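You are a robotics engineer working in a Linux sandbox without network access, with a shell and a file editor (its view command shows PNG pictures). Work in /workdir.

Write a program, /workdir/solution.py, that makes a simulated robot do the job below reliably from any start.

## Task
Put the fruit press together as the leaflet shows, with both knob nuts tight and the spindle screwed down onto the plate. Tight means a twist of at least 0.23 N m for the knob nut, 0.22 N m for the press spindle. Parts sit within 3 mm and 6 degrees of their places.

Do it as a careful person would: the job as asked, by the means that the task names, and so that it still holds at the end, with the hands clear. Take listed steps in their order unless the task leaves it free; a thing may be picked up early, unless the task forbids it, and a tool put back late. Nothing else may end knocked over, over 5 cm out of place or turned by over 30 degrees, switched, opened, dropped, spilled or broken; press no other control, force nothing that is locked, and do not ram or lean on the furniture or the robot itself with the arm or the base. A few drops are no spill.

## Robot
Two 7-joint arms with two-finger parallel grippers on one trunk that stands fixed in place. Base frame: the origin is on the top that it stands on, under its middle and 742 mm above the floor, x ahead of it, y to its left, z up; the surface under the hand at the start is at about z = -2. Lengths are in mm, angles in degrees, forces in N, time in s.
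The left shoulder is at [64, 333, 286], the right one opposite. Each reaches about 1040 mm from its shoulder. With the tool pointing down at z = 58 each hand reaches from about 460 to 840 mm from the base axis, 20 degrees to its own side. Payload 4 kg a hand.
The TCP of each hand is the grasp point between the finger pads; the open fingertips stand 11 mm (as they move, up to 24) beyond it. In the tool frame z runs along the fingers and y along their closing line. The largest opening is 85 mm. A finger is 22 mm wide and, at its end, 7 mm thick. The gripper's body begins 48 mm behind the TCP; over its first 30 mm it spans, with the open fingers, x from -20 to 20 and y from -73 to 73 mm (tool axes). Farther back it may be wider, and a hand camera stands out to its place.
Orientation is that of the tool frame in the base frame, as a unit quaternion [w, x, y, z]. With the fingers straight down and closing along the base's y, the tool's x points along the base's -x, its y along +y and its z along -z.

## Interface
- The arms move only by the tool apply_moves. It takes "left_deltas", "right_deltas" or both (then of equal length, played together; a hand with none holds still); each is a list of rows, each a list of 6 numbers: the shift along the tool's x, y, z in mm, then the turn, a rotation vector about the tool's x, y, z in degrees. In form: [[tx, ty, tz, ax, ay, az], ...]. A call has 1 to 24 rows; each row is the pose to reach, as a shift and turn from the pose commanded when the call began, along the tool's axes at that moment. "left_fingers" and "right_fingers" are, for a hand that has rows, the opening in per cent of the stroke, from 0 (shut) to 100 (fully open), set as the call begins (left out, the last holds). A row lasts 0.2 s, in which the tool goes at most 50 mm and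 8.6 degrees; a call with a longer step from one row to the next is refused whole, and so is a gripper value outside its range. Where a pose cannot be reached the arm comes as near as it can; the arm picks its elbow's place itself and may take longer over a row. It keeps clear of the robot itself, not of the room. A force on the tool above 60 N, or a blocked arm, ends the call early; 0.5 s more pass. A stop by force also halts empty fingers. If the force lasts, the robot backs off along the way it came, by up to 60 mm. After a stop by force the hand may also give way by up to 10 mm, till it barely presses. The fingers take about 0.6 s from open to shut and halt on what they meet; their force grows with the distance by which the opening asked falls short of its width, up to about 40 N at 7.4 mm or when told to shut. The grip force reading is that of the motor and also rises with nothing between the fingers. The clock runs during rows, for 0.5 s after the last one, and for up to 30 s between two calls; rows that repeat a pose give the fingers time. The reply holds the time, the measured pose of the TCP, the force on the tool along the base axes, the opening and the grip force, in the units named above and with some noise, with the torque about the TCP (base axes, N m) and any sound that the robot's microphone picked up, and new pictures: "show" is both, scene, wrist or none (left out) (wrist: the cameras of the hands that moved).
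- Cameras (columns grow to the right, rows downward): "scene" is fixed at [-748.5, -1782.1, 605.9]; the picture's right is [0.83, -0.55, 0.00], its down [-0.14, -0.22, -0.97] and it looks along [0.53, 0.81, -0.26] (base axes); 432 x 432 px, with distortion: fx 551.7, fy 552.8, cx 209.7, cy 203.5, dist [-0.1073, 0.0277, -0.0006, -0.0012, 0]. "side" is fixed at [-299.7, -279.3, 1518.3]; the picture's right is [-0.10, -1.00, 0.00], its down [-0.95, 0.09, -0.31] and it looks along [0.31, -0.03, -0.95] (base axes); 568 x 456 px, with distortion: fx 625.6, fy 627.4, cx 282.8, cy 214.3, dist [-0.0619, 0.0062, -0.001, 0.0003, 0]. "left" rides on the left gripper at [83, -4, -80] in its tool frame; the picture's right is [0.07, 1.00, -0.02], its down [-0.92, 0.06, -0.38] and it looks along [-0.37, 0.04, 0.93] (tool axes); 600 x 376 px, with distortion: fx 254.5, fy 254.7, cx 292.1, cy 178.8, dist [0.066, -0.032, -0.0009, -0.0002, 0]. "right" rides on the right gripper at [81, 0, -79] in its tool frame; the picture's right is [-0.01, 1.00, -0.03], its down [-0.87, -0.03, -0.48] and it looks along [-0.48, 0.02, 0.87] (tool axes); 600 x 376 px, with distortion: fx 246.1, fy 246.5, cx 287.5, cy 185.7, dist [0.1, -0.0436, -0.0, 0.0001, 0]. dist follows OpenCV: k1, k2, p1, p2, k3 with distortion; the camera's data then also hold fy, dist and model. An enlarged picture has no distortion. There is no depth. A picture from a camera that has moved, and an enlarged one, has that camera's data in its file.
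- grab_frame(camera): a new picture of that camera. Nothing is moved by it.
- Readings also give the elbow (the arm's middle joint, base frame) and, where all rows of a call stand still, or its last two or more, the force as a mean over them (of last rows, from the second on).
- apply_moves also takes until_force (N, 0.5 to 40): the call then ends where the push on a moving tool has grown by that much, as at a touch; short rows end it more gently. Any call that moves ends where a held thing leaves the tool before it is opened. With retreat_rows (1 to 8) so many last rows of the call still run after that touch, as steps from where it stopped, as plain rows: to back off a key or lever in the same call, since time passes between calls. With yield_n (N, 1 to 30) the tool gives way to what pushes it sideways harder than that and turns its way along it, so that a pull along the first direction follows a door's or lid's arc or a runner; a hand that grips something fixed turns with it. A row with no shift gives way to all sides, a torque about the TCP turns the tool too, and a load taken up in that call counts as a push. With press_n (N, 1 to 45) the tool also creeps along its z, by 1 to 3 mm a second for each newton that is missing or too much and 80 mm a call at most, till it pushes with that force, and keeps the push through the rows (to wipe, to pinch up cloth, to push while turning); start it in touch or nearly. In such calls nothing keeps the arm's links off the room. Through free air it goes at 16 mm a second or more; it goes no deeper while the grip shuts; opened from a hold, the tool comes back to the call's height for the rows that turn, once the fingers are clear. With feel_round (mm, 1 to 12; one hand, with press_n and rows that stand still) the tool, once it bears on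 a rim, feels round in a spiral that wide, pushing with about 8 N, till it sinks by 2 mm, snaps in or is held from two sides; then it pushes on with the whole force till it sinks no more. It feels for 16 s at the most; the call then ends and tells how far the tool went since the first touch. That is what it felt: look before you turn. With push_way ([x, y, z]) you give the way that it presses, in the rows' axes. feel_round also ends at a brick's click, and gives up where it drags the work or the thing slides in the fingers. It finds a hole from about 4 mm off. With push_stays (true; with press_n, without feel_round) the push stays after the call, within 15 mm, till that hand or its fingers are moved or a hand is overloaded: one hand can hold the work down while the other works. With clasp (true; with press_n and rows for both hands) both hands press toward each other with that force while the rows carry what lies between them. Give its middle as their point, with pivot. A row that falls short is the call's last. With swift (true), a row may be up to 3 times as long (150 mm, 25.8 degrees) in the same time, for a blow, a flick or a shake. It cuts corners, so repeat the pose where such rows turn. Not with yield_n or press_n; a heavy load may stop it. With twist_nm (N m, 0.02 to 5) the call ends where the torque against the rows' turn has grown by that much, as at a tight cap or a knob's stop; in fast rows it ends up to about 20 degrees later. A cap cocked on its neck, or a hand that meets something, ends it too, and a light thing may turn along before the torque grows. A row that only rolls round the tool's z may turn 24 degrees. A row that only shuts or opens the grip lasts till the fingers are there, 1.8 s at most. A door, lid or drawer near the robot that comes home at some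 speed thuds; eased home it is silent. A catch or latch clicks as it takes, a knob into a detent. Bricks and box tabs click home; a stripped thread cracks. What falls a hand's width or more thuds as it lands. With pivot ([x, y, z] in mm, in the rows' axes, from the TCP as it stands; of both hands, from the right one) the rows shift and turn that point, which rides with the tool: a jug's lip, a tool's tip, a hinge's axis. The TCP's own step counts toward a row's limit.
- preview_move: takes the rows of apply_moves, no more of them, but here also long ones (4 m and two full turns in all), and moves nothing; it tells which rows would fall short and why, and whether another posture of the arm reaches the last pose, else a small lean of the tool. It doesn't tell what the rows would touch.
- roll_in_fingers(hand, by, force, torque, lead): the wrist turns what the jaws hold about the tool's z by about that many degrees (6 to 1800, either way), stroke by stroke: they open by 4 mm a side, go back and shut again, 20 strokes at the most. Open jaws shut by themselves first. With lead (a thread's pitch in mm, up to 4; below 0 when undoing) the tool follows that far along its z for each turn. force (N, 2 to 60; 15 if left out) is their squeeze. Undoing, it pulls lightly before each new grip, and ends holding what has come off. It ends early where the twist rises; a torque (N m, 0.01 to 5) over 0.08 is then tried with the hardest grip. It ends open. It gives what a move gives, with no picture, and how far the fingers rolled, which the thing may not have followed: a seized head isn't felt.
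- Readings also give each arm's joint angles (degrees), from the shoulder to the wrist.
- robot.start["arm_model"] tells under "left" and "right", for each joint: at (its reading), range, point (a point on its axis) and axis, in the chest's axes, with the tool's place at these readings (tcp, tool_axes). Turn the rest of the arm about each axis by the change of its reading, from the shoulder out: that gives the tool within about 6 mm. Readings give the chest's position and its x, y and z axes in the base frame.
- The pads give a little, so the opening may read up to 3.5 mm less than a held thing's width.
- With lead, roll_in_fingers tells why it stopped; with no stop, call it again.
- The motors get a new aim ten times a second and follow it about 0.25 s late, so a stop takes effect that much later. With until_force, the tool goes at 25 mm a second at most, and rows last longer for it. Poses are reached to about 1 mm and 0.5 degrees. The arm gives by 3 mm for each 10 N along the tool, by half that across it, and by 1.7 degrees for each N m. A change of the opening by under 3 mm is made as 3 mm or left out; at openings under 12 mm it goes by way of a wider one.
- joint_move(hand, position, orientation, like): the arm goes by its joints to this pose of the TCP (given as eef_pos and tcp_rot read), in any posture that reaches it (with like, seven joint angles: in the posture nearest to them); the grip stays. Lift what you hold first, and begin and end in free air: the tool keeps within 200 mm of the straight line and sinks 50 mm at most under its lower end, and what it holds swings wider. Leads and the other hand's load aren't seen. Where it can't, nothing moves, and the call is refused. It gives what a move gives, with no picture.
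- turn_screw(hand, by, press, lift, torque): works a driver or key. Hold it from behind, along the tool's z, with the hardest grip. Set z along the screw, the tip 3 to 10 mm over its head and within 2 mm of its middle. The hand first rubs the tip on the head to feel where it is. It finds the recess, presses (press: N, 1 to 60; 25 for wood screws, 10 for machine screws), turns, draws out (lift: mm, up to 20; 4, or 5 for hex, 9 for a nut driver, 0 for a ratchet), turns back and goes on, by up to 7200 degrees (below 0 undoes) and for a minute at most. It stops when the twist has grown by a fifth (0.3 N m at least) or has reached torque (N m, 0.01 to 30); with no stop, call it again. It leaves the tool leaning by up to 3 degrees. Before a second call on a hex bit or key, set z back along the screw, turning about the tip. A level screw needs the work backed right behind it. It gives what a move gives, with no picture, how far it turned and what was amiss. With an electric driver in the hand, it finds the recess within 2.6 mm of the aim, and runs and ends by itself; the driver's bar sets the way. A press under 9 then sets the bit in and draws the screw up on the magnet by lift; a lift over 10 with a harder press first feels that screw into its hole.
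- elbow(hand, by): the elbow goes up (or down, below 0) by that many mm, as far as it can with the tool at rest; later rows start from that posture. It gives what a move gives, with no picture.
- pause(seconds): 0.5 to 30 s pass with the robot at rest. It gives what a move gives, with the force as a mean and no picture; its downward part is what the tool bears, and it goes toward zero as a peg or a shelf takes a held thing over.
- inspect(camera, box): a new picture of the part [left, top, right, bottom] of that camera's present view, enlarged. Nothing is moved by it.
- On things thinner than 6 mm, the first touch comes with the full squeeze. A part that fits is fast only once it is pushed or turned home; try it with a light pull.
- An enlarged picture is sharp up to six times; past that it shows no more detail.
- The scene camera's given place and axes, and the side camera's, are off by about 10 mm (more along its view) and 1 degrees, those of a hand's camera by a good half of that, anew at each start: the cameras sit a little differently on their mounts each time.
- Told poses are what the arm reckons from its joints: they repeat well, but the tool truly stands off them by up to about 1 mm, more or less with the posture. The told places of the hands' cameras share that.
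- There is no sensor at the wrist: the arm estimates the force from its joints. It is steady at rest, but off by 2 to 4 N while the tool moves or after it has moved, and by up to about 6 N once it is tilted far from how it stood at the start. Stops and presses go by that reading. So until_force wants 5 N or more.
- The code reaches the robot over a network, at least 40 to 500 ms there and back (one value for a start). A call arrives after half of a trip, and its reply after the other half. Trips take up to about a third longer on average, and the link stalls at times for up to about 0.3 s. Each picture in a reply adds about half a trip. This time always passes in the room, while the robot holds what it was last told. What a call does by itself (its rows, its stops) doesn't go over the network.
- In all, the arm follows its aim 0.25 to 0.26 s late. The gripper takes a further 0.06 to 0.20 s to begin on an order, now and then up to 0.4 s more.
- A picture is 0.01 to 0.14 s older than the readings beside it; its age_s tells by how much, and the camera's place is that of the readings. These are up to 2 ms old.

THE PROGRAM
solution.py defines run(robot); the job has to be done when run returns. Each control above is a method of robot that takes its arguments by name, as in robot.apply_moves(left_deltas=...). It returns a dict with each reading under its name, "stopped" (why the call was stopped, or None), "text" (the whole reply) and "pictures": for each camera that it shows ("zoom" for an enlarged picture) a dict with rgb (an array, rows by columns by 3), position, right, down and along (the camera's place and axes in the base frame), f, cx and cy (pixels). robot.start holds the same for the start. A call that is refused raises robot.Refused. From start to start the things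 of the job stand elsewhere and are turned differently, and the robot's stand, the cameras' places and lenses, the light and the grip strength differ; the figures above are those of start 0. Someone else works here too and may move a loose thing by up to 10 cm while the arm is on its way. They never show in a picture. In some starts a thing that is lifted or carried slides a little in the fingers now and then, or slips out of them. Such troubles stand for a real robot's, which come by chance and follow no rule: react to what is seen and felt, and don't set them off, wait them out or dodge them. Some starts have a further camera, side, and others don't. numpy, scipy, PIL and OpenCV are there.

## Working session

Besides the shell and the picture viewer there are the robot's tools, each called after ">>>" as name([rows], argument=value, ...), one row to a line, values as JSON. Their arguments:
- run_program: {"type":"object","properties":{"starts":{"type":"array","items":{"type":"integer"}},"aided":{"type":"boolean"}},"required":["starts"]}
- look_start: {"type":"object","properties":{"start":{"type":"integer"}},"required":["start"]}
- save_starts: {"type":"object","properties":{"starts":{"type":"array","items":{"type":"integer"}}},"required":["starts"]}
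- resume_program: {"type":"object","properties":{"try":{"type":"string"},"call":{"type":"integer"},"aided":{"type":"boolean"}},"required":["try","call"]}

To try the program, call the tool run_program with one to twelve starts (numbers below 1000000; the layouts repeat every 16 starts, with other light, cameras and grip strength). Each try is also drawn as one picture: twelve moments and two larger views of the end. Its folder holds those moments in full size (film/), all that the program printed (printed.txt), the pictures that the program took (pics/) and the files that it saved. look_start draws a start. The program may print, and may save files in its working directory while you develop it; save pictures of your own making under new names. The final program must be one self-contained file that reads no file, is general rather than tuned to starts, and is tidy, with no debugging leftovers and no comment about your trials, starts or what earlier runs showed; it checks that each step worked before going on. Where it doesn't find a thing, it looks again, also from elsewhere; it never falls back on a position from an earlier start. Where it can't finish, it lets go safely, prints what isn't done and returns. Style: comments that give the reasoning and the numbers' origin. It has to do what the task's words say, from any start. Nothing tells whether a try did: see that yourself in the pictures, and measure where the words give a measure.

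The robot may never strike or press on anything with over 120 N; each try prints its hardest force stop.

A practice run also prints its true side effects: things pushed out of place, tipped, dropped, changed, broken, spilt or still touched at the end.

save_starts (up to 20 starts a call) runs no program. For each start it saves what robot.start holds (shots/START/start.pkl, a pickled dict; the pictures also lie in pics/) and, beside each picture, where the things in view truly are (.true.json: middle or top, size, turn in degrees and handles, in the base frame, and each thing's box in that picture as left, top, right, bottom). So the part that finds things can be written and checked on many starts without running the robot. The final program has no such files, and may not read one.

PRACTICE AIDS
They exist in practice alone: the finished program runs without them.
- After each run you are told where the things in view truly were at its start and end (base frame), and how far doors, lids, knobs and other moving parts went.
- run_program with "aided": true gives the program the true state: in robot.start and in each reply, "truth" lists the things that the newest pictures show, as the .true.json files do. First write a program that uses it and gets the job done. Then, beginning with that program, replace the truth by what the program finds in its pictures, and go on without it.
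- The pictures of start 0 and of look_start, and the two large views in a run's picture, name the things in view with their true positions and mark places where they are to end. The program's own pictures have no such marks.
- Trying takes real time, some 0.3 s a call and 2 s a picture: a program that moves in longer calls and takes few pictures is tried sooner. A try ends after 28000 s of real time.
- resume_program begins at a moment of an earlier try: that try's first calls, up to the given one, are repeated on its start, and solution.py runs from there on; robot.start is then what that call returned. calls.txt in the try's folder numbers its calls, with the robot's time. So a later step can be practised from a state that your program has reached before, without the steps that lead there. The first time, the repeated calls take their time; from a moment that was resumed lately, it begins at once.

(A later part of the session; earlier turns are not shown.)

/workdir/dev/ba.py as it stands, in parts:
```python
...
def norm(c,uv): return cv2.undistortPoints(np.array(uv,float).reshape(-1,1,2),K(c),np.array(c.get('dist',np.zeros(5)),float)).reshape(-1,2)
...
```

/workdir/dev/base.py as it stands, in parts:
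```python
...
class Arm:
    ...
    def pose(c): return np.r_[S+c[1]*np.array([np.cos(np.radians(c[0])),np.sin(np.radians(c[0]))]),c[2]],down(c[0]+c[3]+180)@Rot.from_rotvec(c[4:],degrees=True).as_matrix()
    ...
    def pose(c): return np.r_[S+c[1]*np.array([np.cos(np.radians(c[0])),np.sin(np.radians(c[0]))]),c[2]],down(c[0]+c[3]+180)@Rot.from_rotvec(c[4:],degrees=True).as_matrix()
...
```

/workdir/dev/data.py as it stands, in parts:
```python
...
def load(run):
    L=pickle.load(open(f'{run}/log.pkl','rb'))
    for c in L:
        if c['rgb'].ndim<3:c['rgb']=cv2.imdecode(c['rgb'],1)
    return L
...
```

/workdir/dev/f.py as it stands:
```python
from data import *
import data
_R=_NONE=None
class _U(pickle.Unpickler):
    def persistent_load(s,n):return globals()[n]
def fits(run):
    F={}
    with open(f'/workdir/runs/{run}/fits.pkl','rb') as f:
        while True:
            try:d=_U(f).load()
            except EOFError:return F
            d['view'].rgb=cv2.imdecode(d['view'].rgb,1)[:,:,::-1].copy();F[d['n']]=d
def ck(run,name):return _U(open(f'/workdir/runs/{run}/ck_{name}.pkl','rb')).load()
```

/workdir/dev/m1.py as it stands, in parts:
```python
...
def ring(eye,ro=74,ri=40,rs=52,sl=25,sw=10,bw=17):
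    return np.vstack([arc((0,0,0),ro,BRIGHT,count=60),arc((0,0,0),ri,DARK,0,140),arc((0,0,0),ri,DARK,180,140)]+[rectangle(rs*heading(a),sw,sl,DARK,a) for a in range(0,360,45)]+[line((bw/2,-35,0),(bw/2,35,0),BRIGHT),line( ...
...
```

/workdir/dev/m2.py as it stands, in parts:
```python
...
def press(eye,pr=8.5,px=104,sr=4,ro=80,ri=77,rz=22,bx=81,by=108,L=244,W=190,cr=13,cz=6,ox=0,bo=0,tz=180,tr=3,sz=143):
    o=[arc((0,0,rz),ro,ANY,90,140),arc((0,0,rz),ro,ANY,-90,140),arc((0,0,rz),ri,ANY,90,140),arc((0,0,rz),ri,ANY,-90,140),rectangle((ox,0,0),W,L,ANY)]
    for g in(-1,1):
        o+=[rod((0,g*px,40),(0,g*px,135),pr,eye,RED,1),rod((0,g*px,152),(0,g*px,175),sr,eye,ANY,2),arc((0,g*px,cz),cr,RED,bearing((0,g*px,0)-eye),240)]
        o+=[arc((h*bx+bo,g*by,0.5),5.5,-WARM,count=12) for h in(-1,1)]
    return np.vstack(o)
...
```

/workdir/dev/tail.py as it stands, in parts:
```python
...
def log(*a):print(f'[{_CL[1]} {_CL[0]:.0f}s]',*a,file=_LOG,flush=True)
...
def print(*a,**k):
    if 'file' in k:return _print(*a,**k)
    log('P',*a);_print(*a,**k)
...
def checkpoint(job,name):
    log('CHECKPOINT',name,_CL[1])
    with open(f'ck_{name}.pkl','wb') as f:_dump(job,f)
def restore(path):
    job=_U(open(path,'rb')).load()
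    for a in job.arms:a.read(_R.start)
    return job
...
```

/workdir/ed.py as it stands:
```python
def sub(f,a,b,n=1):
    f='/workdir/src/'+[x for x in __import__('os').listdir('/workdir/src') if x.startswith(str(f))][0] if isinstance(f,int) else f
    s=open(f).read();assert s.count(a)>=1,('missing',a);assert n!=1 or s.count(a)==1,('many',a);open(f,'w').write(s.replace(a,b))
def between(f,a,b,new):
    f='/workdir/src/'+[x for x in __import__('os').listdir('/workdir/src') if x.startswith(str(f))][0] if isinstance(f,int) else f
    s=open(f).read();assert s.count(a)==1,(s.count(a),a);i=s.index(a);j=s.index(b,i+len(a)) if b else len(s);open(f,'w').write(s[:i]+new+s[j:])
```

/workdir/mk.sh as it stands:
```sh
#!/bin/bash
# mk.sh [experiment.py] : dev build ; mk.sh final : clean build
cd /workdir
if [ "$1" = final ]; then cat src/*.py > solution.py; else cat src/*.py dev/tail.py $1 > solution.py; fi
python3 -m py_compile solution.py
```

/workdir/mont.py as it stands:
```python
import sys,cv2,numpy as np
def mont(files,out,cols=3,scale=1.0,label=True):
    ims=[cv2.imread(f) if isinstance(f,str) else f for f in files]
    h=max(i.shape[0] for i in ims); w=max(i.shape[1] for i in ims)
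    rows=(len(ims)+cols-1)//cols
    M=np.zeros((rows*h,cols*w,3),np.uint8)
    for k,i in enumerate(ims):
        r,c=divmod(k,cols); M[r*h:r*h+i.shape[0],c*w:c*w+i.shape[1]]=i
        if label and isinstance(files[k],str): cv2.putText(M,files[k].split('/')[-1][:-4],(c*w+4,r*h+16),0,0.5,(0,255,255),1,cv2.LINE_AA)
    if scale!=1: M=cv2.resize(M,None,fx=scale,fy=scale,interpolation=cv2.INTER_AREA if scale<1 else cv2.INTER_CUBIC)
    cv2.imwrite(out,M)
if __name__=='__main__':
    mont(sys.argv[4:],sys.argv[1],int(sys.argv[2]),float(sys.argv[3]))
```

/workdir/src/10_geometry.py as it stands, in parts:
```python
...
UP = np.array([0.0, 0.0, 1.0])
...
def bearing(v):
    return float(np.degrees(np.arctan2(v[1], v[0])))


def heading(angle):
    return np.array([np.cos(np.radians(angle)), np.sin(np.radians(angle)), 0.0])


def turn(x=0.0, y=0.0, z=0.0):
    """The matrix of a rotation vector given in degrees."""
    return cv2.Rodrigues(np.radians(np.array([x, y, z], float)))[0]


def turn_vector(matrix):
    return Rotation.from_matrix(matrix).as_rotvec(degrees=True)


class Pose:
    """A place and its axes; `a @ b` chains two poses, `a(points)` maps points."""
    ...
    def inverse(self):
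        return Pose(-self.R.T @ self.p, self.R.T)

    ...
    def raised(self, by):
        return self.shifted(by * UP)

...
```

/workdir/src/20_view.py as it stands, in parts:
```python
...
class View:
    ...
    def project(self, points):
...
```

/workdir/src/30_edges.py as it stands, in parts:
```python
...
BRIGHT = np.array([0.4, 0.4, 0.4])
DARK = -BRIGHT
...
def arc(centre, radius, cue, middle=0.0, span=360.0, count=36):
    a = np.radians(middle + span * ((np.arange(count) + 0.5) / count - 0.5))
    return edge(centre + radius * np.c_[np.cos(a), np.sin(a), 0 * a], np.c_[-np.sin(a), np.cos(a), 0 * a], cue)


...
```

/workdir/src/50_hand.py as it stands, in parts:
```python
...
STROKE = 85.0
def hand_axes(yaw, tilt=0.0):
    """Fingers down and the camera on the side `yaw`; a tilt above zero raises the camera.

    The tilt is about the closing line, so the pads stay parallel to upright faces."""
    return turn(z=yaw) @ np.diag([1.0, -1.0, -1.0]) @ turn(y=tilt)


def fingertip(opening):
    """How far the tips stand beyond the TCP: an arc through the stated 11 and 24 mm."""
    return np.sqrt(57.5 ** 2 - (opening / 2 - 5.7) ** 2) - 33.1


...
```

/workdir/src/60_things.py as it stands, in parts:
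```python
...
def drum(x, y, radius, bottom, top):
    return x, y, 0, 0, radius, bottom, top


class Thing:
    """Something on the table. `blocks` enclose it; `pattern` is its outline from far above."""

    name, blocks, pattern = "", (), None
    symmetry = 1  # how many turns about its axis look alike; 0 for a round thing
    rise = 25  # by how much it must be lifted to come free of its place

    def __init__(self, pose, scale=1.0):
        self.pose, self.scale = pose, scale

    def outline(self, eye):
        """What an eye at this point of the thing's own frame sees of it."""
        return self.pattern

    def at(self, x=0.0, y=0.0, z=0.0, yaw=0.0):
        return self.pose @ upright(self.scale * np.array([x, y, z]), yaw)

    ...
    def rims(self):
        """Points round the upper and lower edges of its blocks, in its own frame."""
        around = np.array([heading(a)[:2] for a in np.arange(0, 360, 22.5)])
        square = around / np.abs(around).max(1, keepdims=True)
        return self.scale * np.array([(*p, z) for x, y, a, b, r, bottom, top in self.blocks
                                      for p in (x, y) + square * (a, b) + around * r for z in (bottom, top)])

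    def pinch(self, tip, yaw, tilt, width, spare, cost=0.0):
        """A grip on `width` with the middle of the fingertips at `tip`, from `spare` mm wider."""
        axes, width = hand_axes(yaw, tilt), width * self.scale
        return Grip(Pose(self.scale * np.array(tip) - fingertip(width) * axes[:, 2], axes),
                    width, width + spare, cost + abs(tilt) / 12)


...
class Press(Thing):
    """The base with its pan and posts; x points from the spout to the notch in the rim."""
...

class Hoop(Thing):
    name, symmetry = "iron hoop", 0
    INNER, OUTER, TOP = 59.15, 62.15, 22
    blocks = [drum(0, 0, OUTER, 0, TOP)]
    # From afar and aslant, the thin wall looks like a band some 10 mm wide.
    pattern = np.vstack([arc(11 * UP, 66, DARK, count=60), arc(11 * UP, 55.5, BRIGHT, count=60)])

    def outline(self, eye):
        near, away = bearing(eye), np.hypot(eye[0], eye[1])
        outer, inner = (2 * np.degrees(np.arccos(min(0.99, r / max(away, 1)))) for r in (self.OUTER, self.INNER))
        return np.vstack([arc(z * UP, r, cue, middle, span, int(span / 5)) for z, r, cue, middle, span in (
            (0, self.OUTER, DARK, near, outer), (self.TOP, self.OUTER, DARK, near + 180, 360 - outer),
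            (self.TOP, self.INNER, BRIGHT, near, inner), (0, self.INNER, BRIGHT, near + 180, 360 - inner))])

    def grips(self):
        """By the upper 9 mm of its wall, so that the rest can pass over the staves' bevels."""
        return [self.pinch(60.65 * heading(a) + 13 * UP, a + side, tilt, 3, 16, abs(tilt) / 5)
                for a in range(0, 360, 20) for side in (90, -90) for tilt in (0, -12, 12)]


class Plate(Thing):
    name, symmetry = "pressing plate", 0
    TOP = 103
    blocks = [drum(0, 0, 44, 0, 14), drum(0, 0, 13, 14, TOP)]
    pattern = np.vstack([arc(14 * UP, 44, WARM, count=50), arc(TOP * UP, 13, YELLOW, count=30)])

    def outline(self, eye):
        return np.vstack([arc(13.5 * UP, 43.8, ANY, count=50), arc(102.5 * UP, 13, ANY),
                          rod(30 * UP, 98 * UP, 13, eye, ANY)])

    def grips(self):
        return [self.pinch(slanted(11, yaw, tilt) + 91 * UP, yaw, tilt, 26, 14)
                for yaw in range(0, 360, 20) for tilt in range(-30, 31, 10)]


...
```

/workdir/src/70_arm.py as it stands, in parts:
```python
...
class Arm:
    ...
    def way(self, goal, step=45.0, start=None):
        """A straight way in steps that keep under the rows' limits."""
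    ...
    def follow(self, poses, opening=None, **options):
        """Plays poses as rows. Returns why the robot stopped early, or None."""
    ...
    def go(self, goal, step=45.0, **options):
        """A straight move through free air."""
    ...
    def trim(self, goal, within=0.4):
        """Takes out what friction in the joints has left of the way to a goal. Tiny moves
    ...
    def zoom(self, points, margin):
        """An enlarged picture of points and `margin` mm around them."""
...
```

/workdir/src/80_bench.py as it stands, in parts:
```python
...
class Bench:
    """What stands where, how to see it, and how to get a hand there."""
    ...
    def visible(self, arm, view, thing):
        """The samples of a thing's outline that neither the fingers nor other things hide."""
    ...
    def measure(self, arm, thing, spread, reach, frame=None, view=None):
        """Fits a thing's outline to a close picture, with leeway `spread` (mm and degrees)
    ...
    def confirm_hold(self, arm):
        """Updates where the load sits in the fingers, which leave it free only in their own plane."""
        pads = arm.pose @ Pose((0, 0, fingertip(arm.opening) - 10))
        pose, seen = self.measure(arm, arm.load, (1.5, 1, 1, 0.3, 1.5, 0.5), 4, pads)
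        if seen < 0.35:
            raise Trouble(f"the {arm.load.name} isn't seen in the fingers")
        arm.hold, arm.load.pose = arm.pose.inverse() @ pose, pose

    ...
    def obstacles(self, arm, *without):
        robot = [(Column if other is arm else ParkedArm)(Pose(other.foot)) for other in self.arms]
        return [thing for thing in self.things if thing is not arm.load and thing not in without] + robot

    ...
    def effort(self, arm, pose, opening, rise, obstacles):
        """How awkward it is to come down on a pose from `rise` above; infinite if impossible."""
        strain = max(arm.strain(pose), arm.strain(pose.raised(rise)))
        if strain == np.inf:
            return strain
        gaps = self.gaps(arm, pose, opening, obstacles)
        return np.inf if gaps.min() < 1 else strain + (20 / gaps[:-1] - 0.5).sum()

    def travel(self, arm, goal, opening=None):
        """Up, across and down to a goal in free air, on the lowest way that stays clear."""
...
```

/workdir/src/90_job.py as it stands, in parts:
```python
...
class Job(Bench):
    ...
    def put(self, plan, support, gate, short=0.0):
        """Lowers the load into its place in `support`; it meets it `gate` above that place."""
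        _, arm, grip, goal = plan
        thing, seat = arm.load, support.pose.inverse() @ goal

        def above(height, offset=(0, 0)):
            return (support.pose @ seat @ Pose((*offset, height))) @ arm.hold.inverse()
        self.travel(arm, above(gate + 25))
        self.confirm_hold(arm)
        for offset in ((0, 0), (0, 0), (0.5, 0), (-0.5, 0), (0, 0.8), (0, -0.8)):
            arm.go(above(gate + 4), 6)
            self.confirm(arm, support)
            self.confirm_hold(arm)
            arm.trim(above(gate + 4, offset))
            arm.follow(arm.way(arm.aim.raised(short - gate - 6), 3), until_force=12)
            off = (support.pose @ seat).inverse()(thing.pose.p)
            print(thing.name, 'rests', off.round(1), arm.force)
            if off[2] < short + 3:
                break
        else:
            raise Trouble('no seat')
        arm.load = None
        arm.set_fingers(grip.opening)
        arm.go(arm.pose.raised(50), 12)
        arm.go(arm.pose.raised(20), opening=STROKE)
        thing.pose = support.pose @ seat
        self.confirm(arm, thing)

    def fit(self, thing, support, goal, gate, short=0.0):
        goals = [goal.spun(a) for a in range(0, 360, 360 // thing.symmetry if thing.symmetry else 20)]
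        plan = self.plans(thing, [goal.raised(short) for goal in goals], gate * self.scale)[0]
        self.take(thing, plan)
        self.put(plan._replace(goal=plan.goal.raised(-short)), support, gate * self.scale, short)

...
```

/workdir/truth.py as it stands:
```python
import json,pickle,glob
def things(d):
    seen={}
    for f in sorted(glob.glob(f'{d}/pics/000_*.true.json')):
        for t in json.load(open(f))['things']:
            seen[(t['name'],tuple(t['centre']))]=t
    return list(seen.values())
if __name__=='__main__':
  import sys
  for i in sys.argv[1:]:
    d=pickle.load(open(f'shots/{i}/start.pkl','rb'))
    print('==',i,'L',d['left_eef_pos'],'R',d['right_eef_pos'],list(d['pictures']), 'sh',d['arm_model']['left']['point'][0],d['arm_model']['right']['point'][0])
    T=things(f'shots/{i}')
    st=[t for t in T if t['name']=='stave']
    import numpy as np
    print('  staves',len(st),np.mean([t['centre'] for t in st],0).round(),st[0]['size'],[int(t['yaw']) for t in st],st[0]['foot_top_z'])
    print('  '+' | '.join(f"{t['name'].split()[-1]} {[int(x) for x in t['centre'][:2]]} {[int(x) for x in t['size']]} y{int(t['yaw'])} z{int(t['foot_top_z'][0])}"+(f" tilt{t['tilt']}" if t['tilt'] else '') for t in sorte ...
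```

View /workdir/v/a.png

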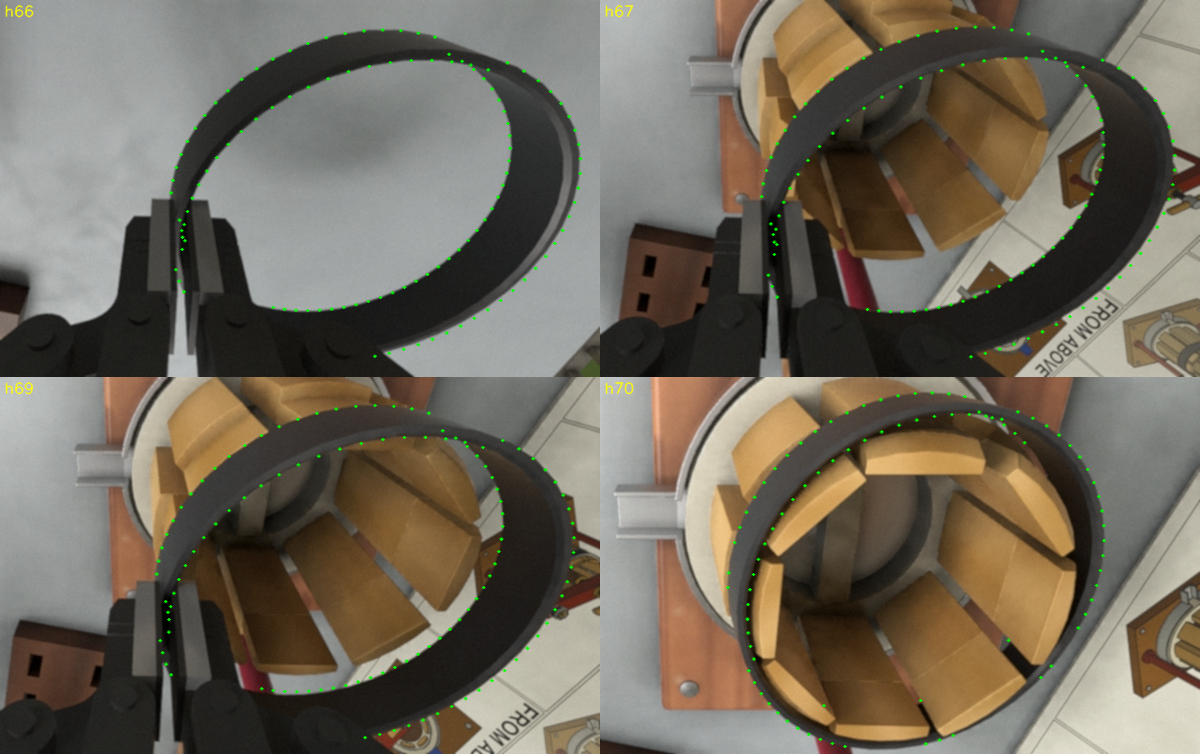

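```bash
cd /workdir/dev && cat > t1.py <<'E'
from f import *
F=fits('015_start8')
class A:pass
for n in (65,66,67,69,70):
    d=F[n];b=Bench.__new__(Bench);b.things=d['things'];a=A();a.opening=d['opening'];t=d['thing'];v=d['view']
    fr=d['frame'];print(t.scale,t.pose.p,v.tool.p)
    for it in range(3):
        p,s=b.measure(a,t,(4,4,6,6,6,0),8,Pose(t.pose.p,v.tool.R),v);t.pose=p
        print(n,p.p.round(1),turn_vector(v.tool.R.T@p.R@turn(z=v.tool.yaw-p.yaw)@np.diag([1,-1,-1])).round(1),round(p.lean,1),round(s,2),v.tool.inverse()(p.p))
    o=b.visible(a,v,t);im=v.rgb[:,:,::-1].copy()
    for q in v.project(o[:,:3]):cv2.circle(im,tuple(np.round(q*16).astype(int).tolist()),16,(0,255,0),-1,cv2.LINE_AA,4)
    cv2.imwrite(f'../v/h{n}.png',im)
E
python3 t1.py; cd ..; python3 mont.py v/a.png 2 1 v/h66.png v/h67.png v/h69.png v/h70.png
```

```text
0.9213571846617482 [ 415.26 -637.99   -7.53] [ 405.6 -582.4   73.9]
65 [ 415.  -638.1   -7.8] [-0.5 -0.3 -0. ] 0.6 0.88 [-0.26 56.46 81.69]
65 [ 415.  -638.1   -7.8] [-0.4 -0.3 -0. ] 0.5 0.88 [-0.25 56.45 81.69]
65 [ 415.  -638.1   -7.8] [-0.4 -0.3 -0. ] 0.5 0.88 [-0.25 56.45 81.69]
0.9213571846617482 [ 415.19 -638.43   46.79] [ 405.6 -583.2   83.5]
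66 [ 414.  -637.5   45.2] [ 1.  -0.5  0. ] 1.2 0.76 [-0.99 55.03 38.17]
66 [ 414.  -638.1   44.2] [ 0.4 -0.2  0. ] 0.6 0.79 [-1.11 55.58 39.2 ]
66 [ 413.9 -637.8   44.7] [ 0.7 -0.3  0. ] 0.9 0.76 [-1.08 55.34 38.73]
0.9213571846617482 [ 355.73 -159.07  153.94] [ 300.4 -164.9  192.4]
67 [ 355.1 -158.9  153.2] [ 2.1 -0.2  0. ] 1.7 0.7 [-0.82 54.7  39.6 ]
67 [ 355.  -158.9  153.4] [ 2.2 -0.2  0. ] 1.8 0.67 [-0.75 54.61 39.42]
67 [ 355.  -158.9  153.4] [ 2.2 -0.2  0. ] 1.8 0.67 [-0.75 54.61 39.41]
0.9213571846617482 [ 355.64 -159.1   132.77] [ 300.2 -164.9  173. ]
69 [ 355.3 -158.8  134.9] [ 2.3 -0.2  0. ] 1.6 0.65 [-0.71 54.98 38.82]
69 [ 355.4 -158.9  134.8] [ 2.3 -0.2  0. ] 1.6 0.63 [-0.76 55.02 38.92]
69 [ 355.4 -158.9  134.8] [ 2.3 -0.2  0. ] 1.6 0.62 [-0.77 55.03 38.93]
0.9213571846617482 [ 356.48 -158.33   97.28] [ 300.6 -163.8  228.4]
70 [ 359.  -155.8  105.1] [8.1 0.8 0. ] 6.9 0.65 [  0.92  56.34 124.56]
70 [ 359.2 -155.8  104.7] [7.8 0.8 0. ] 6.6 0.71 [  0.93  56.51 124.91]
70 [ 359.2 -155.8  104.8] [7.9 0.9 0. ] 6.7 0.72 [  0.94  56.5  124.85]
```

View /workdir/v/a.png

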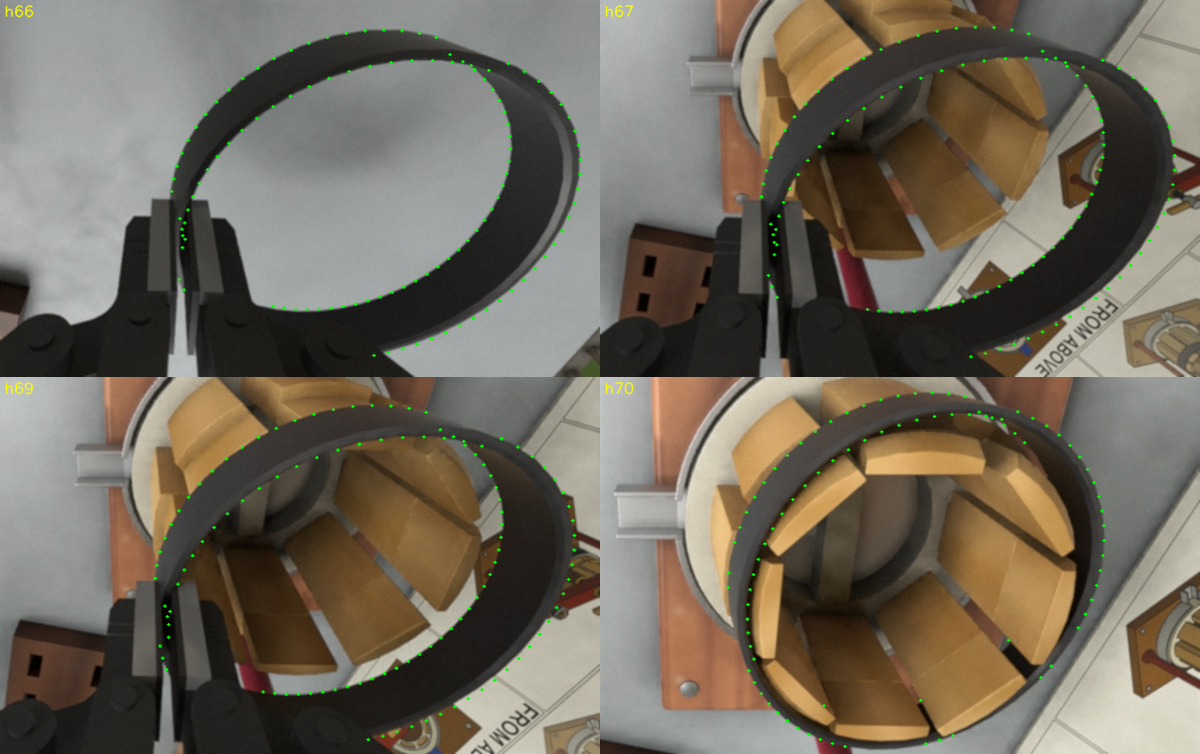

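```bash
cd /workdir/dev && cat > t1.py <<'E'
from f import *
F=fits('015_start8')
class A:pass
for n in (66,67,69):
  d=F[n];b=Bench.__new__(Bench);b.things=d['things'];a=A();a.opening=d['opening'];t=d['thing'];v=d['view'];p0=t.pose;best=0
  for droop in (0,-2,-4,-6,-8):
    fr=d['frame'];t.pose=fr@Pose(R=turn(x=-droop))@fr.inverse()@p0;z0=t.pose.p[2]
    for it in range(2):
        p,s=b.measure(a,t,(2,1,2,3,3,1),4,fr,v);t.pose=p
    print(n,droop,round(z0,1),p.p.round(1),v.tool.R.T@p.R[:,2]*57,round(p.lean,1),round(s,2),v.tool.inverse()(p.p))
    if s>best:
      best=s
      o=b.visible(a,v,t);im=np.clip(v.rgb[:,:,::-1]*1.8,0,255).astype(np.uint8).copy()
      for q in v.project(o[:,:3]):cv2.circle(im,tuple(np.round(q*16).astype(int).tolist()),16,(0,255,0),-1,cv2.LINE_AA,4)
      cv2.imwrite(f'../v/h{n}.png',im)
  print(v.f,v.centre,v.size,v.tool.inverse()(v.eye.p))
E
python3 t1.py; cd ..; python3 mont.py v/a.png 1 1.8 v/h66.png  v/h67.png
```

```text
66 0 46.8 [ 414.  -637.6   45. ] [  0.45   0.86 -56.99] 1.1 0.75 [-1.03 55.16 38.37]
66 -2 44.8 [ 414.  -637.7   45. ] [  0.45   0.84 -56.99] 1.1 0.75 [-1.03 55.18 38.41]
66 -4 42.9 [ 414.  -637.7   45. ] [  0.46   0.85 -56.99] 1.1 0.76 [-1.03 55.17 38.39]
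66 -6 41.0 [ 413.9 -637.8   44.9] [  0.55   0.91 -56.99] 1.2 0.78 [-1.06 55.27 38.48]
66 -8 39.2 [ 414.  -637.7   45. ] [  0.45   0.84 -56.99] 1.1 0.75 [-1.03 55.18 38.41]
[396.8 396.8] [154.1 155.4] [600 377] [ 78.47  -7.29 -73.56]
67 0 153.9 [ 355.  -158.9  153.3] [  0.18   2.16 -56.96] 1.8 0.67 [-0.77 54.64 39.45]
67 -2 152.0 [ 355.  -158.9  153.4] [  0.18   2.17 -56.96] 1.8 0.67 [-0.76 54.62 39.43]
67 -4 150.1 [ 355.  -158.9  153.3] [  0.18   2.16 -56.96] 1.8 0.67 [-0.76 54.63 39.44]
67 -6 148.3 [ 355.1 -158.9  153.2] [  0.2    2.12 -56.96] 1.7 0.68 [-0.8  54.76 39.63]
67 -8 146.5 [ 354.7 -160.1  151.3] [  1.85   4.75 -56.77] 4.7 0.4 [-2.   54.22 41.44]
[404.3 404.3] [145.7 155.4] [600 377] [ 78.61  -6.76 -73.4 ]
69 0 132.8 [ 355.4 -158.9  134.8] [  0.2    2.25 -56.96] 1.5 0.63 [-0.77 55.03 38.95]
69 -2 130.8 [ 355.4 -158.9  134.8] [  0.17   2.27 -56.95] 1.6 0.64 [-0.76 54.99 38.89]
69 -4 129.0 [ 355.5 -158.9  134.7] [  0.21   2.23 -56.96] 1.5 0.62 [-0.77 55.1  39.01]
69 -6 127.1 [ 355.4 -158.9  134.7] [  0.21   2.24 -56.96] 1.5 0.63 [-0.79 55.07 39.  ]
69 -8 125.3 [ 355.5 -158.9  134.6] [  0.24   2.22 -56.96] 1.5 0.63 [-0.82 55.12 39.11]
[410. 410.] [139.2 158.7] [600 377] [ 78.58  -6.55 -73.75]
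```

View /workdir/v/a.png

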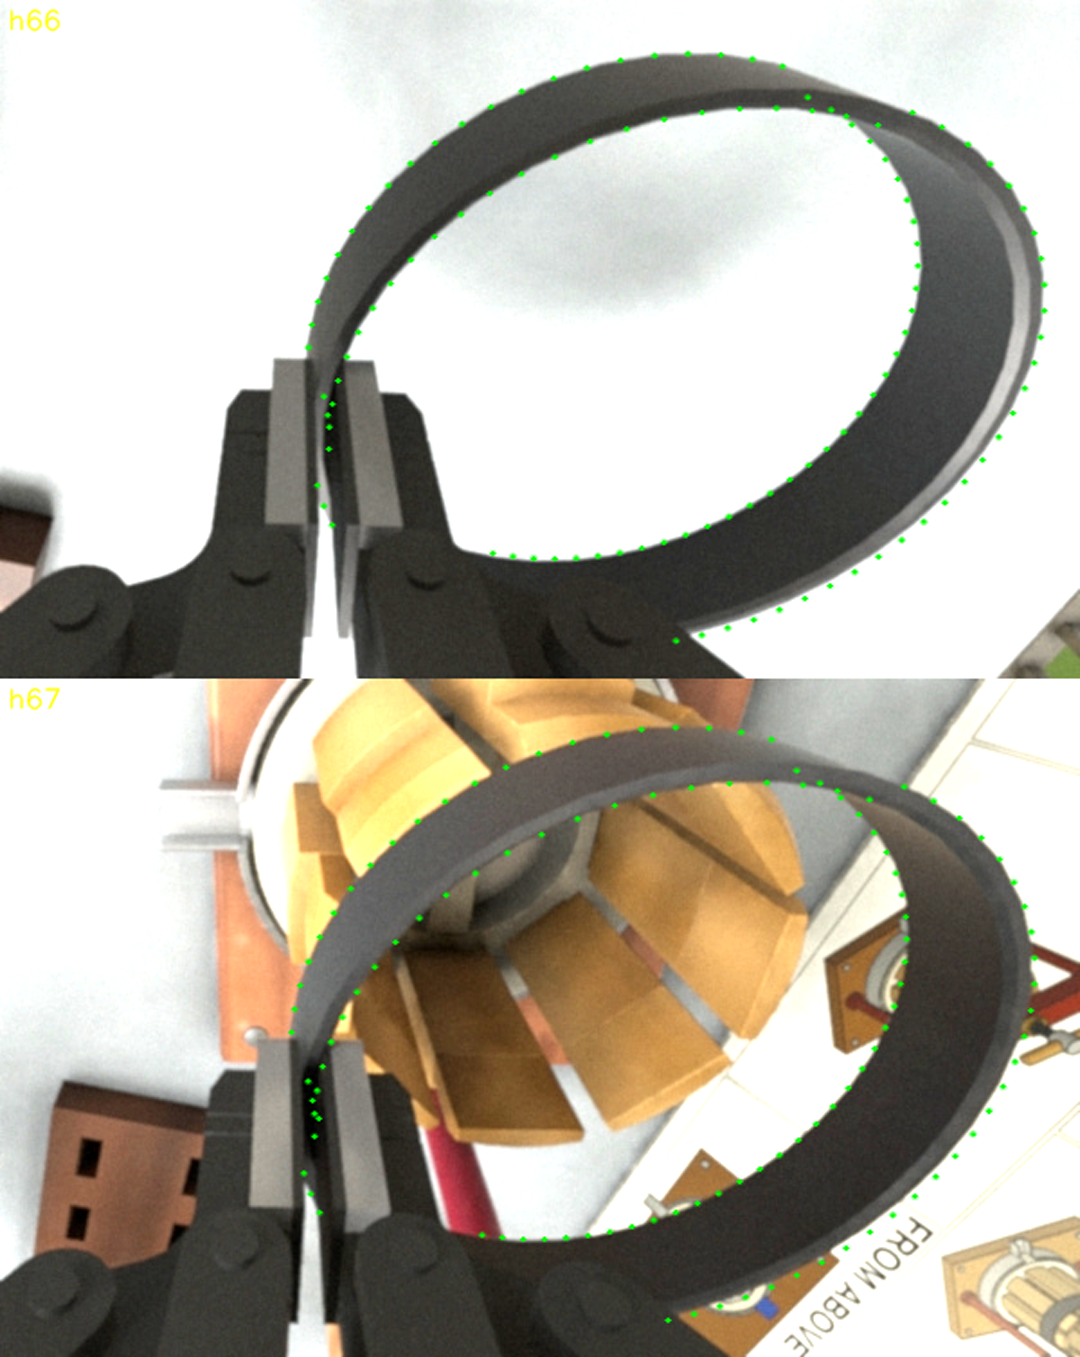

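```bash
cd /workdir/dev && cat > t1.py <<'E'
from f import *
F=fits('015_start8')
def shape(eye,ro=62.15,ri=59.15,top=22,c=1.5):
    near, away = bearing(eye), np.hypot(eye[0], eye[1])
    outer, inner = (2 * np.degrees(np.arccos(min(0.99, r / max(away, 1)))) for r in (62, 59))
    return np.vstack([arc(z * UP, r, cue, middle, span*.9, 40) for z, r, cue, middle, span in (
            (0, ro, DARK, near, outer), (top, ro, DARK, near + 180, 360 - outer),
            (top-c, ri, BRIGHT, near, inner), (c, ri, BRIGHT, near + 180, 360 - inner))])
ims=[]
for n in (64,65,66,67,69):
    d=F[n];p,im=measure(shape,d['pose'],[d['view']],dict(ri=59.15,top=22,c=1.5),(2,2,3,3,3,0),reach=4,ps=1.5);ims+=im
mont(ims[1:],'../v/a.png',2)
E
python3 t1.py; cd ..; python3 truth.py 2>/dev/null | grep -i hoop | head -5; grep -A12 -i '"iron hoop"' shots/8/pics/*side.true.json | tr -d ' \n' | head -c 600
```

```text
[ 415.1  -638.19   -8.22] -0.0 0.12 {'ri': 58.84, 'top': 22.03, 'c': 1.49} [0.91]
[ 414.97 -638.16   -8.29] -0.0 0.09 {'ri': 58.91, 'top': 22.07, 'c': 1.36} [0.91]
[ 413.8  -637.64   44.35] -0.11 1.86 {'ri': 59.15, 'top': 22.45, 'c': 1.6} [0.83]
[ 355.05 -159.06  152.47] 87.08 2.61 {'ri': 59.13, 'top': 22.39, 'c': 1.53} [0.71]
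[ 355.46 -159.07  133.87] 86.99 2.35 {'ri': 59.0, 'top': 22.36, 'c': 1.68} [0.68]
{"time_s":0.0,"things":[{"name":"stavering","centre":[322.0,58.0,3.0],"size":[137.0,157.0,21.0],"yaw":-86.0,"tilt":0,"foot_top_z":[-8.0,14.0],"box":[169,219,231,290]},{"name":"stave","centre":[230.0,-349.0,51.0],"size":[31.0,14.0,109.0],"yaw":84.0,"tilt":0,"foot_top_z":[-4.0,105.0],"box":[380,237,403,255]},{"name":"stave","centre":[225.0,-395.0,51.0],"size":[31.0,14.0,109.0],"yaw":84.0,"tilt":0,"foot_top_z":[-4.0,105.0],"box":[401,234,424,252]},{"name":"stave","centre":[221.0,-441.0,51.0],"size":[31.0,14.0,109.0],"yaw":80.0,"tilt":0,"foot_top_z":[-4.0,105.0],"box":[421,232,446,249]},{"name":"s
```

View /workdir/v/a.png

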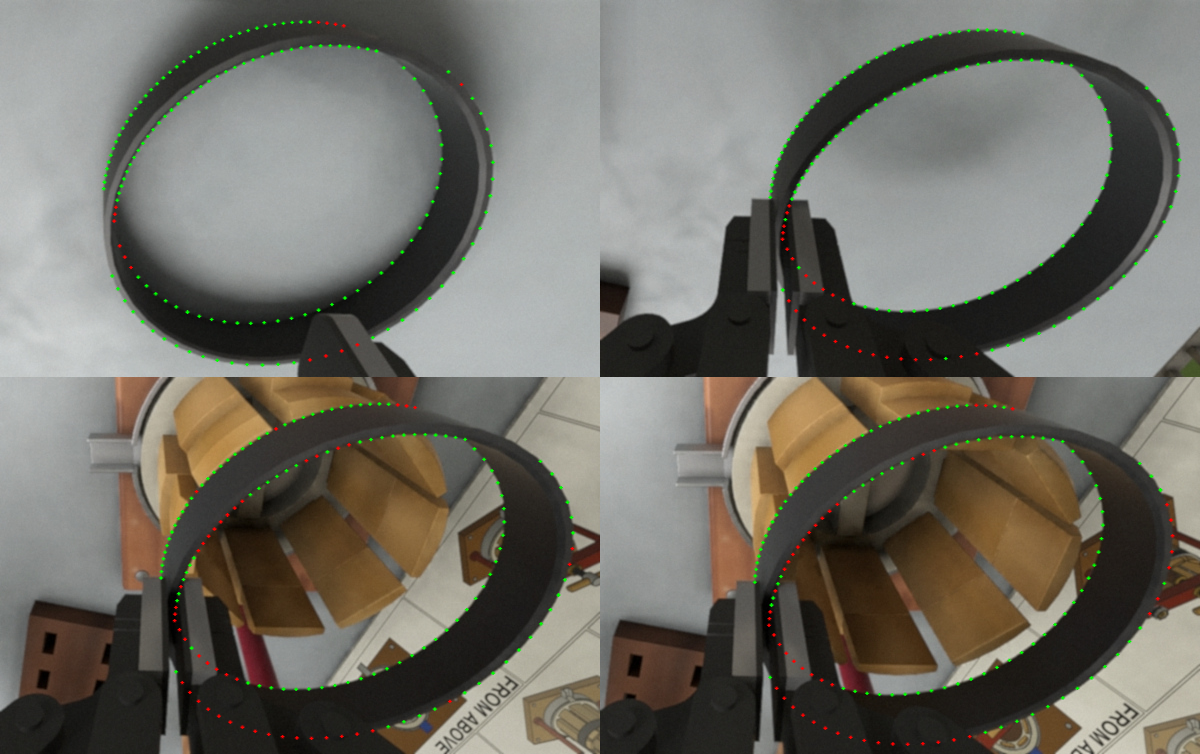

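```bash
cd /workdir && cat > e.py <<'E'
from ed import *
between(60,'class Hoop(Thing):','class Plate(Thing):','''class Hoop(Thing):
    name, symmetry, sag = "iron hoop", 0, 3.0
    INNER, OUTER, TOP, BEVEL = 59.0, 62.15, 22.2, 1.5
    blocks = [drum(0, 0, OUTER, 0, TOP)]
    # From afar and aslant, the thin wall looks like a band some 10 mm wide.
    pattern = np.vstack([arc(11 * UP, 66, DARK, count=60), arc(11 * UP, 55.5, BRIGHT, count=60)])

    def distance(self, points, solid_below=True):
        inside = self.scale * self.INNER - np.linalg.norm(self.pose.inverse()(points)[..., :2], axis=-1)
        return np.maximum(super().distance(points, solid_below), inside)

    def outline(self, eye):
        near, away = bearing(eye), np.hypot(eye[0], eye[1])
        outer, inner = (2 * np.degrees(np.arccos(min(0.99, r / max(away, 1)))) for r in (self.OUTER, self.INNER))
        return np.vstack([arc(z * UP, r, cue, middle, 0.92 * span, int(span / 5)) for z, r, cue, middle, span in (
            (0, self.OUTER, DARK, near, outer), (self.TOP, self.OUTER, DARK, near + 180, 360 - outer),
            (self.TOP - self.BEVEL, self.INNER, BRIGHT, near, inner),
            (self.BEVEL, self.INNER, BRIGHT, near + 180, 360 - inner))])

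    def grips(self):
        """By the upper 9 mm of its wall, so that the rest can pass over the staves' bevels."""
        return [self.pinch(60.65 * heading(a) + 13 * UP, a + side, tilt, 3, 16, abs(tilt) / 5)
                for a in range(0, 360, 20) for side in (90, -90) for tilt in (0, -12, 12)]


''')
sub(60,'''    rise = 25  #''','''    sag = 0.3  # by how many degrees it may droop across the pads
    rise = 25  #''')
sub(80,'(1.5, 1, 1, 0.3, 1.5, 0.5)','(1.5, 1, 1, arm.load.sag, 1.5, 0.5)')
E
python3 e.py; cat > dev/x.py <<'E'
def push_hoop(job):
    hoop,arm=job.hoop,job.arms[0];seat=job.ring.at(z=88)
    for i in range(5):
        hoop.pose=seat.raised(4)
        view=arm.zoom(hoop.pose(hoop.rims()),12)
        for r in (12,4):
            hoop.pose,seen=job.measure(arm,hoop,(2,2,6,5,5,0),r,view=view)
        rim=np.array([hoop.at(*60*heading(a)[:2]).p for a in range(0,360,10)])-seat.p
        print('hoop',seen,rim[:,2].min().round(1),rim[:,2].max().round(1))
        if rim[:,2].max()<1.5:break
        high=bearing(rim[rim[:,2].argmax()]);best=[]
        for d in range(-30,31,5):
            for yaw,half in ((0,11),(180,11),(90,7.5),(-90,7.5)):
                pose=Pose(seat.p+(60*job.scale+half)*heading(high+d)+(Hoop.TOP*job.scale+fingertip(0))*UP,hand_axes(high+d+yaw))
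                best.append((job.effort(arm,pose,0,40,job.obstacles(arm,hoop,*job.staves))+abs(d)/10,pose))
        c,pose=min(best,key=lambda b:b[0]);log('poke',c,pose.p,pose.yaw)
        job.travel(arm,pose.raised(35),0)
        arm.trim(pose.raised(35))
        arm.follow(arm.way(arm.aim.raised(-38),3),until_force=10)
        print('poke',(arm.pose.p-pose.p).round(1))
        arm.go(arm.pose.raised(50),12)
        job.travel(arm,Pose(seat.p+110*UP,pose.R),STROKE)
def main(robot):
    job=restore('/workdir/runs/015_start8/ck_staves.pkl')
    job.fit(job.hoop,job.ring,job.ring.at(z=88),35,20);checkpoint(job,'hoop0')
    push_hoop(job);checkpoint(job,'hoop')
    job.fit(job.plate,job.ring,job.ring.at(z=23),100);checkpoint(job,'plate')
    job.fit(job.beam,job.press,job.press.at(z=Press.SHOULDER),35);checkpoint(job,'beam')
E
./mk.sh dev/x.py
```

```text
(no output)
```

>>> resume_program(try="015_start8", call=249, aided=true)

```text
start 8: the program ran to its end; ended at 501 s after 0 calls; force stops 0; side effects: none; picture: runs/016_start8/film.png
truly, at the start (base frame, mm): stave ring middle [322.0, 58.0, 3.0], turned -86.0 degrees; stave middle [230.0, -349.0, 51.0], turned 84.0 degrees; stave middle [225.0, -395.0, 51.0], turned 84.0 degrees; stave middle [221.0, -441.0, 51.0], turned 80.0 degrees; stave middle [216.0, -487.0, 51.0], turned 84.0 degrees; stave middle [288.0, -355.0, 51.0], turned -96.0 degrees; stave middle [283.0, -401.0, 51.0], turned -96.0 degrees; stave middle [278.0, -447.0, 51.0], turned -96.0 degrees; stave middle [274.0, -493.0, 51.0], turned -96.0 degrees; iron hoop middle [414.0, -638.0, 3.0], turned -47.0 degrees; pressing plate middle [336.0, 247.0, 40.0], turned -30.0 degrees; cross beam middle [108.0, 28.0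, 7.0], turned -80.0 degrees; knob nut middle [214.0, 224.0, 1.0], turned -53.0 degrees; knob nut middle [301.0, 355.0, 1.0], turned -95.0 degrees; press spindle middle [409.0, -445.0, 42.0], turned 148.0 degrees; leaflet middle [613.0, -226.0, 126.0], turned -97.0 degrees
truly, at the end (base frame, mm): stave ring middle [366.0, -159.0, 27.0], turned -83.0 degrees; stave middle [305.0, -166.0, 76.0], turned 97.0 degrees; stave middle [363.0, -210.0, 76.0], turned -173.0 degrees; stave middle [350.0, -109.0, 76.0], turned 7.0 degrees; stave middle [325.0, -200.0, 76.0], turned 141.0 degrees; stave middle [407.0, -154.0, 76.0], turned -83.0 degrees; stave middle [397.0, -191.0, 76.0], turned -128.0 degrees; stave middle [388.0, -120.0, 76.0], turned -38.0 degrees; stave middle [316.0, -129.0, 76.0], turned 52.0 degrees; iron hoop middle [414.0, -638.0, 3.0], turned -47.0 degrees; pressing plate middle [336.0, 247.0, 40.0], turned -30.0 degrees; cross beam middle [108.0, 28.0, 7.0], turned -80.0 degrees; knob nut middle [214.0, 224.0, 1.0], turned -53.0 degrees; knob nut middle [301.0, 355.0, 1.0], turned -95.0 degrees; press spindle middle [409.0, -445.0, 42.0], turned 148.0 degrees; leaflet middle [613.0, -226.0, 126.0], turned -97.0 degrees
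Traceback (most recent call last):
  File "solution.py", line 1279, in run
    try:(globals().get('main') or _run)(_R)
        ~~~~~~~~~~~~~~~~~~~~~~~~~~~~~~~^^^^
  File "solution.py", line 1306, in main
    job.fit(job.hoop,job.ring,job.ring.at(z=88),35,20);checkpoint(job,'hoop0')
    ~~~~~~~^^^^^^^^^^^^^^^^^^^^^^^^^^^^^^^^^^^^^^^^^^^
  File "solution.py", line 1170, in fit
    plan = self.plans(thing, [goal.raised(short) for goal in goals], gate * self.scale)[0]
           ~~~~~~~~~~~~~~~~~~~~~~~~~~~~~~~~~~~~~~~~~~~~~~~~~~~~~~~~~~~~~~~~~~~~~~~~~~~~^^^
IndexError: list index out of range
```

```bash
cd /workdir && sed -i 's/job.ring.at(z=88),35,20)/job.ring.at(z=88),35,23)/' dev/x.py && cat > e.py <<'E'
from ed import *
sub(90,'short - gate - 6)','short - gate - 6 - 3*(short>0))')
E
python3 e.py; ./mk.sh dev/x.py
```

```text
(no output)
```

>>> resume_program(try="015_start8", call=249, aided=true)

```text
start 8: the program ran to its end; ended at 688 s after 107 calls; force stops 0; side effects: none; picture: runs/017_start8/film.png
truly, at the start (base frame, mm): stave ring middle [322.0, 58.0, 3.0], turned -86.0 degrees; stave middle [230.0, -349.0, 51.0], turned 84.0 degrees; stave middle [225.0, -395.0, 51.0], turned 84.0 degrees; stave middle [221.0, -441.0, 51.0], turned 80.0 degrees; stave middle [216.0, -487.0, 51.0], turned 84.0 degrees; stave middle [288.0, -355.0, 51.0], turned -96.0 degrees; stave middle [283.0, -401.0, 51.0], turned -96.0 degrees; stave middle [278.0, -447.0, 51.0], turned -96.0 degrees; stave middle [274.0, -493.0, 51.0], turned -96.0 degrees; iron hoop middle [414.0, -638.0, 3.0], turned -47.0 degrees; pressing plate middle [336.0, 247.0, 40.0], turned -30.0 degrees; cross beam middle [108.0, 28.0, 7.0], turned -80.0 degrees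; knob nut middle [214.0, 224.0, 1.0], turned -53.0 degrees; knob nut middle [301.0, 355.0, 1.0], turned -95.0 degrees; press spindle middle [409.0, -445.0, 42.0], turned 148.0 degrees; leaflet middle [613.0, -226.0, 126.0], turned -97.0 degrees
truly, at the end (base frame, mm): stave ring middle [367.0, -158.0, 27.0], turned -83.0 degrees; stave middle [306.0, -165.0, 76.0], turned 97.0 degrees; stave middle [362.0, -210.0, 76.0], turned -173.0 degrees; stave middle [351.0, -109.0, 76.0], turned 6.0 degrees; stave middle [325.0, -199.0, 76.0], turned 142.0 degrees; stave middle [407.0, -154.0, 76.0], turned -82.0 degrees; stave middle [396.0, -191.0, 76.0], turned -128.0 degrees; stave middle [387.0, -120.0, 76.0], turned -38.0 degrees; stave middle [316.0, -128.0, 76.0], turned 51.0 degrees; iron hoop middle [355.0, -161.0, 110.0], turned 47.0 degrees; pressing plate middle [358.0, -157.0, 85.0], turned -62.0 degrees; cross beam middle [356.0, -159.0, 162.0], turned -82.0 degrees; knob nut middle [214.0, 224.0, 1.0], turned -53.0 degrees; knob nut middle [301.0, 355.0, 1.0], turned -95.0 degrees; press spindle middle [409.0, -445.0, 42.0], turned 148.0 degrees; leaflet middle [613.0, -226.0, 126.0], turned -97.0 degrees
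iron hoop rests [-0.2 -0.6 21.2] [-2.1 -1.1  3.1]
hoop 0.6716417910447762 1.6 4.9
poke [ 0.2  0.1 -2.5]
hoop 0.5774647887323944 -1.8 10.2
poke [ 0.3 -0.1  1.9]
hoop 0.7666666666666667 1.5 4.0
poke [ 0.7  0.1 -2.7]
hoop 0.6774193548387096 -1.1 5.7
poke [-0.3  0.1  1.4]
hoop 0.7608695652173914 -3.6 1.1
pressing plate rests [-0.   0.6 -0.8] [-0.5  3.   1.9]
cross beam rests [0.5 0.1 1.7] [-0.2 -1.   4.9]
```

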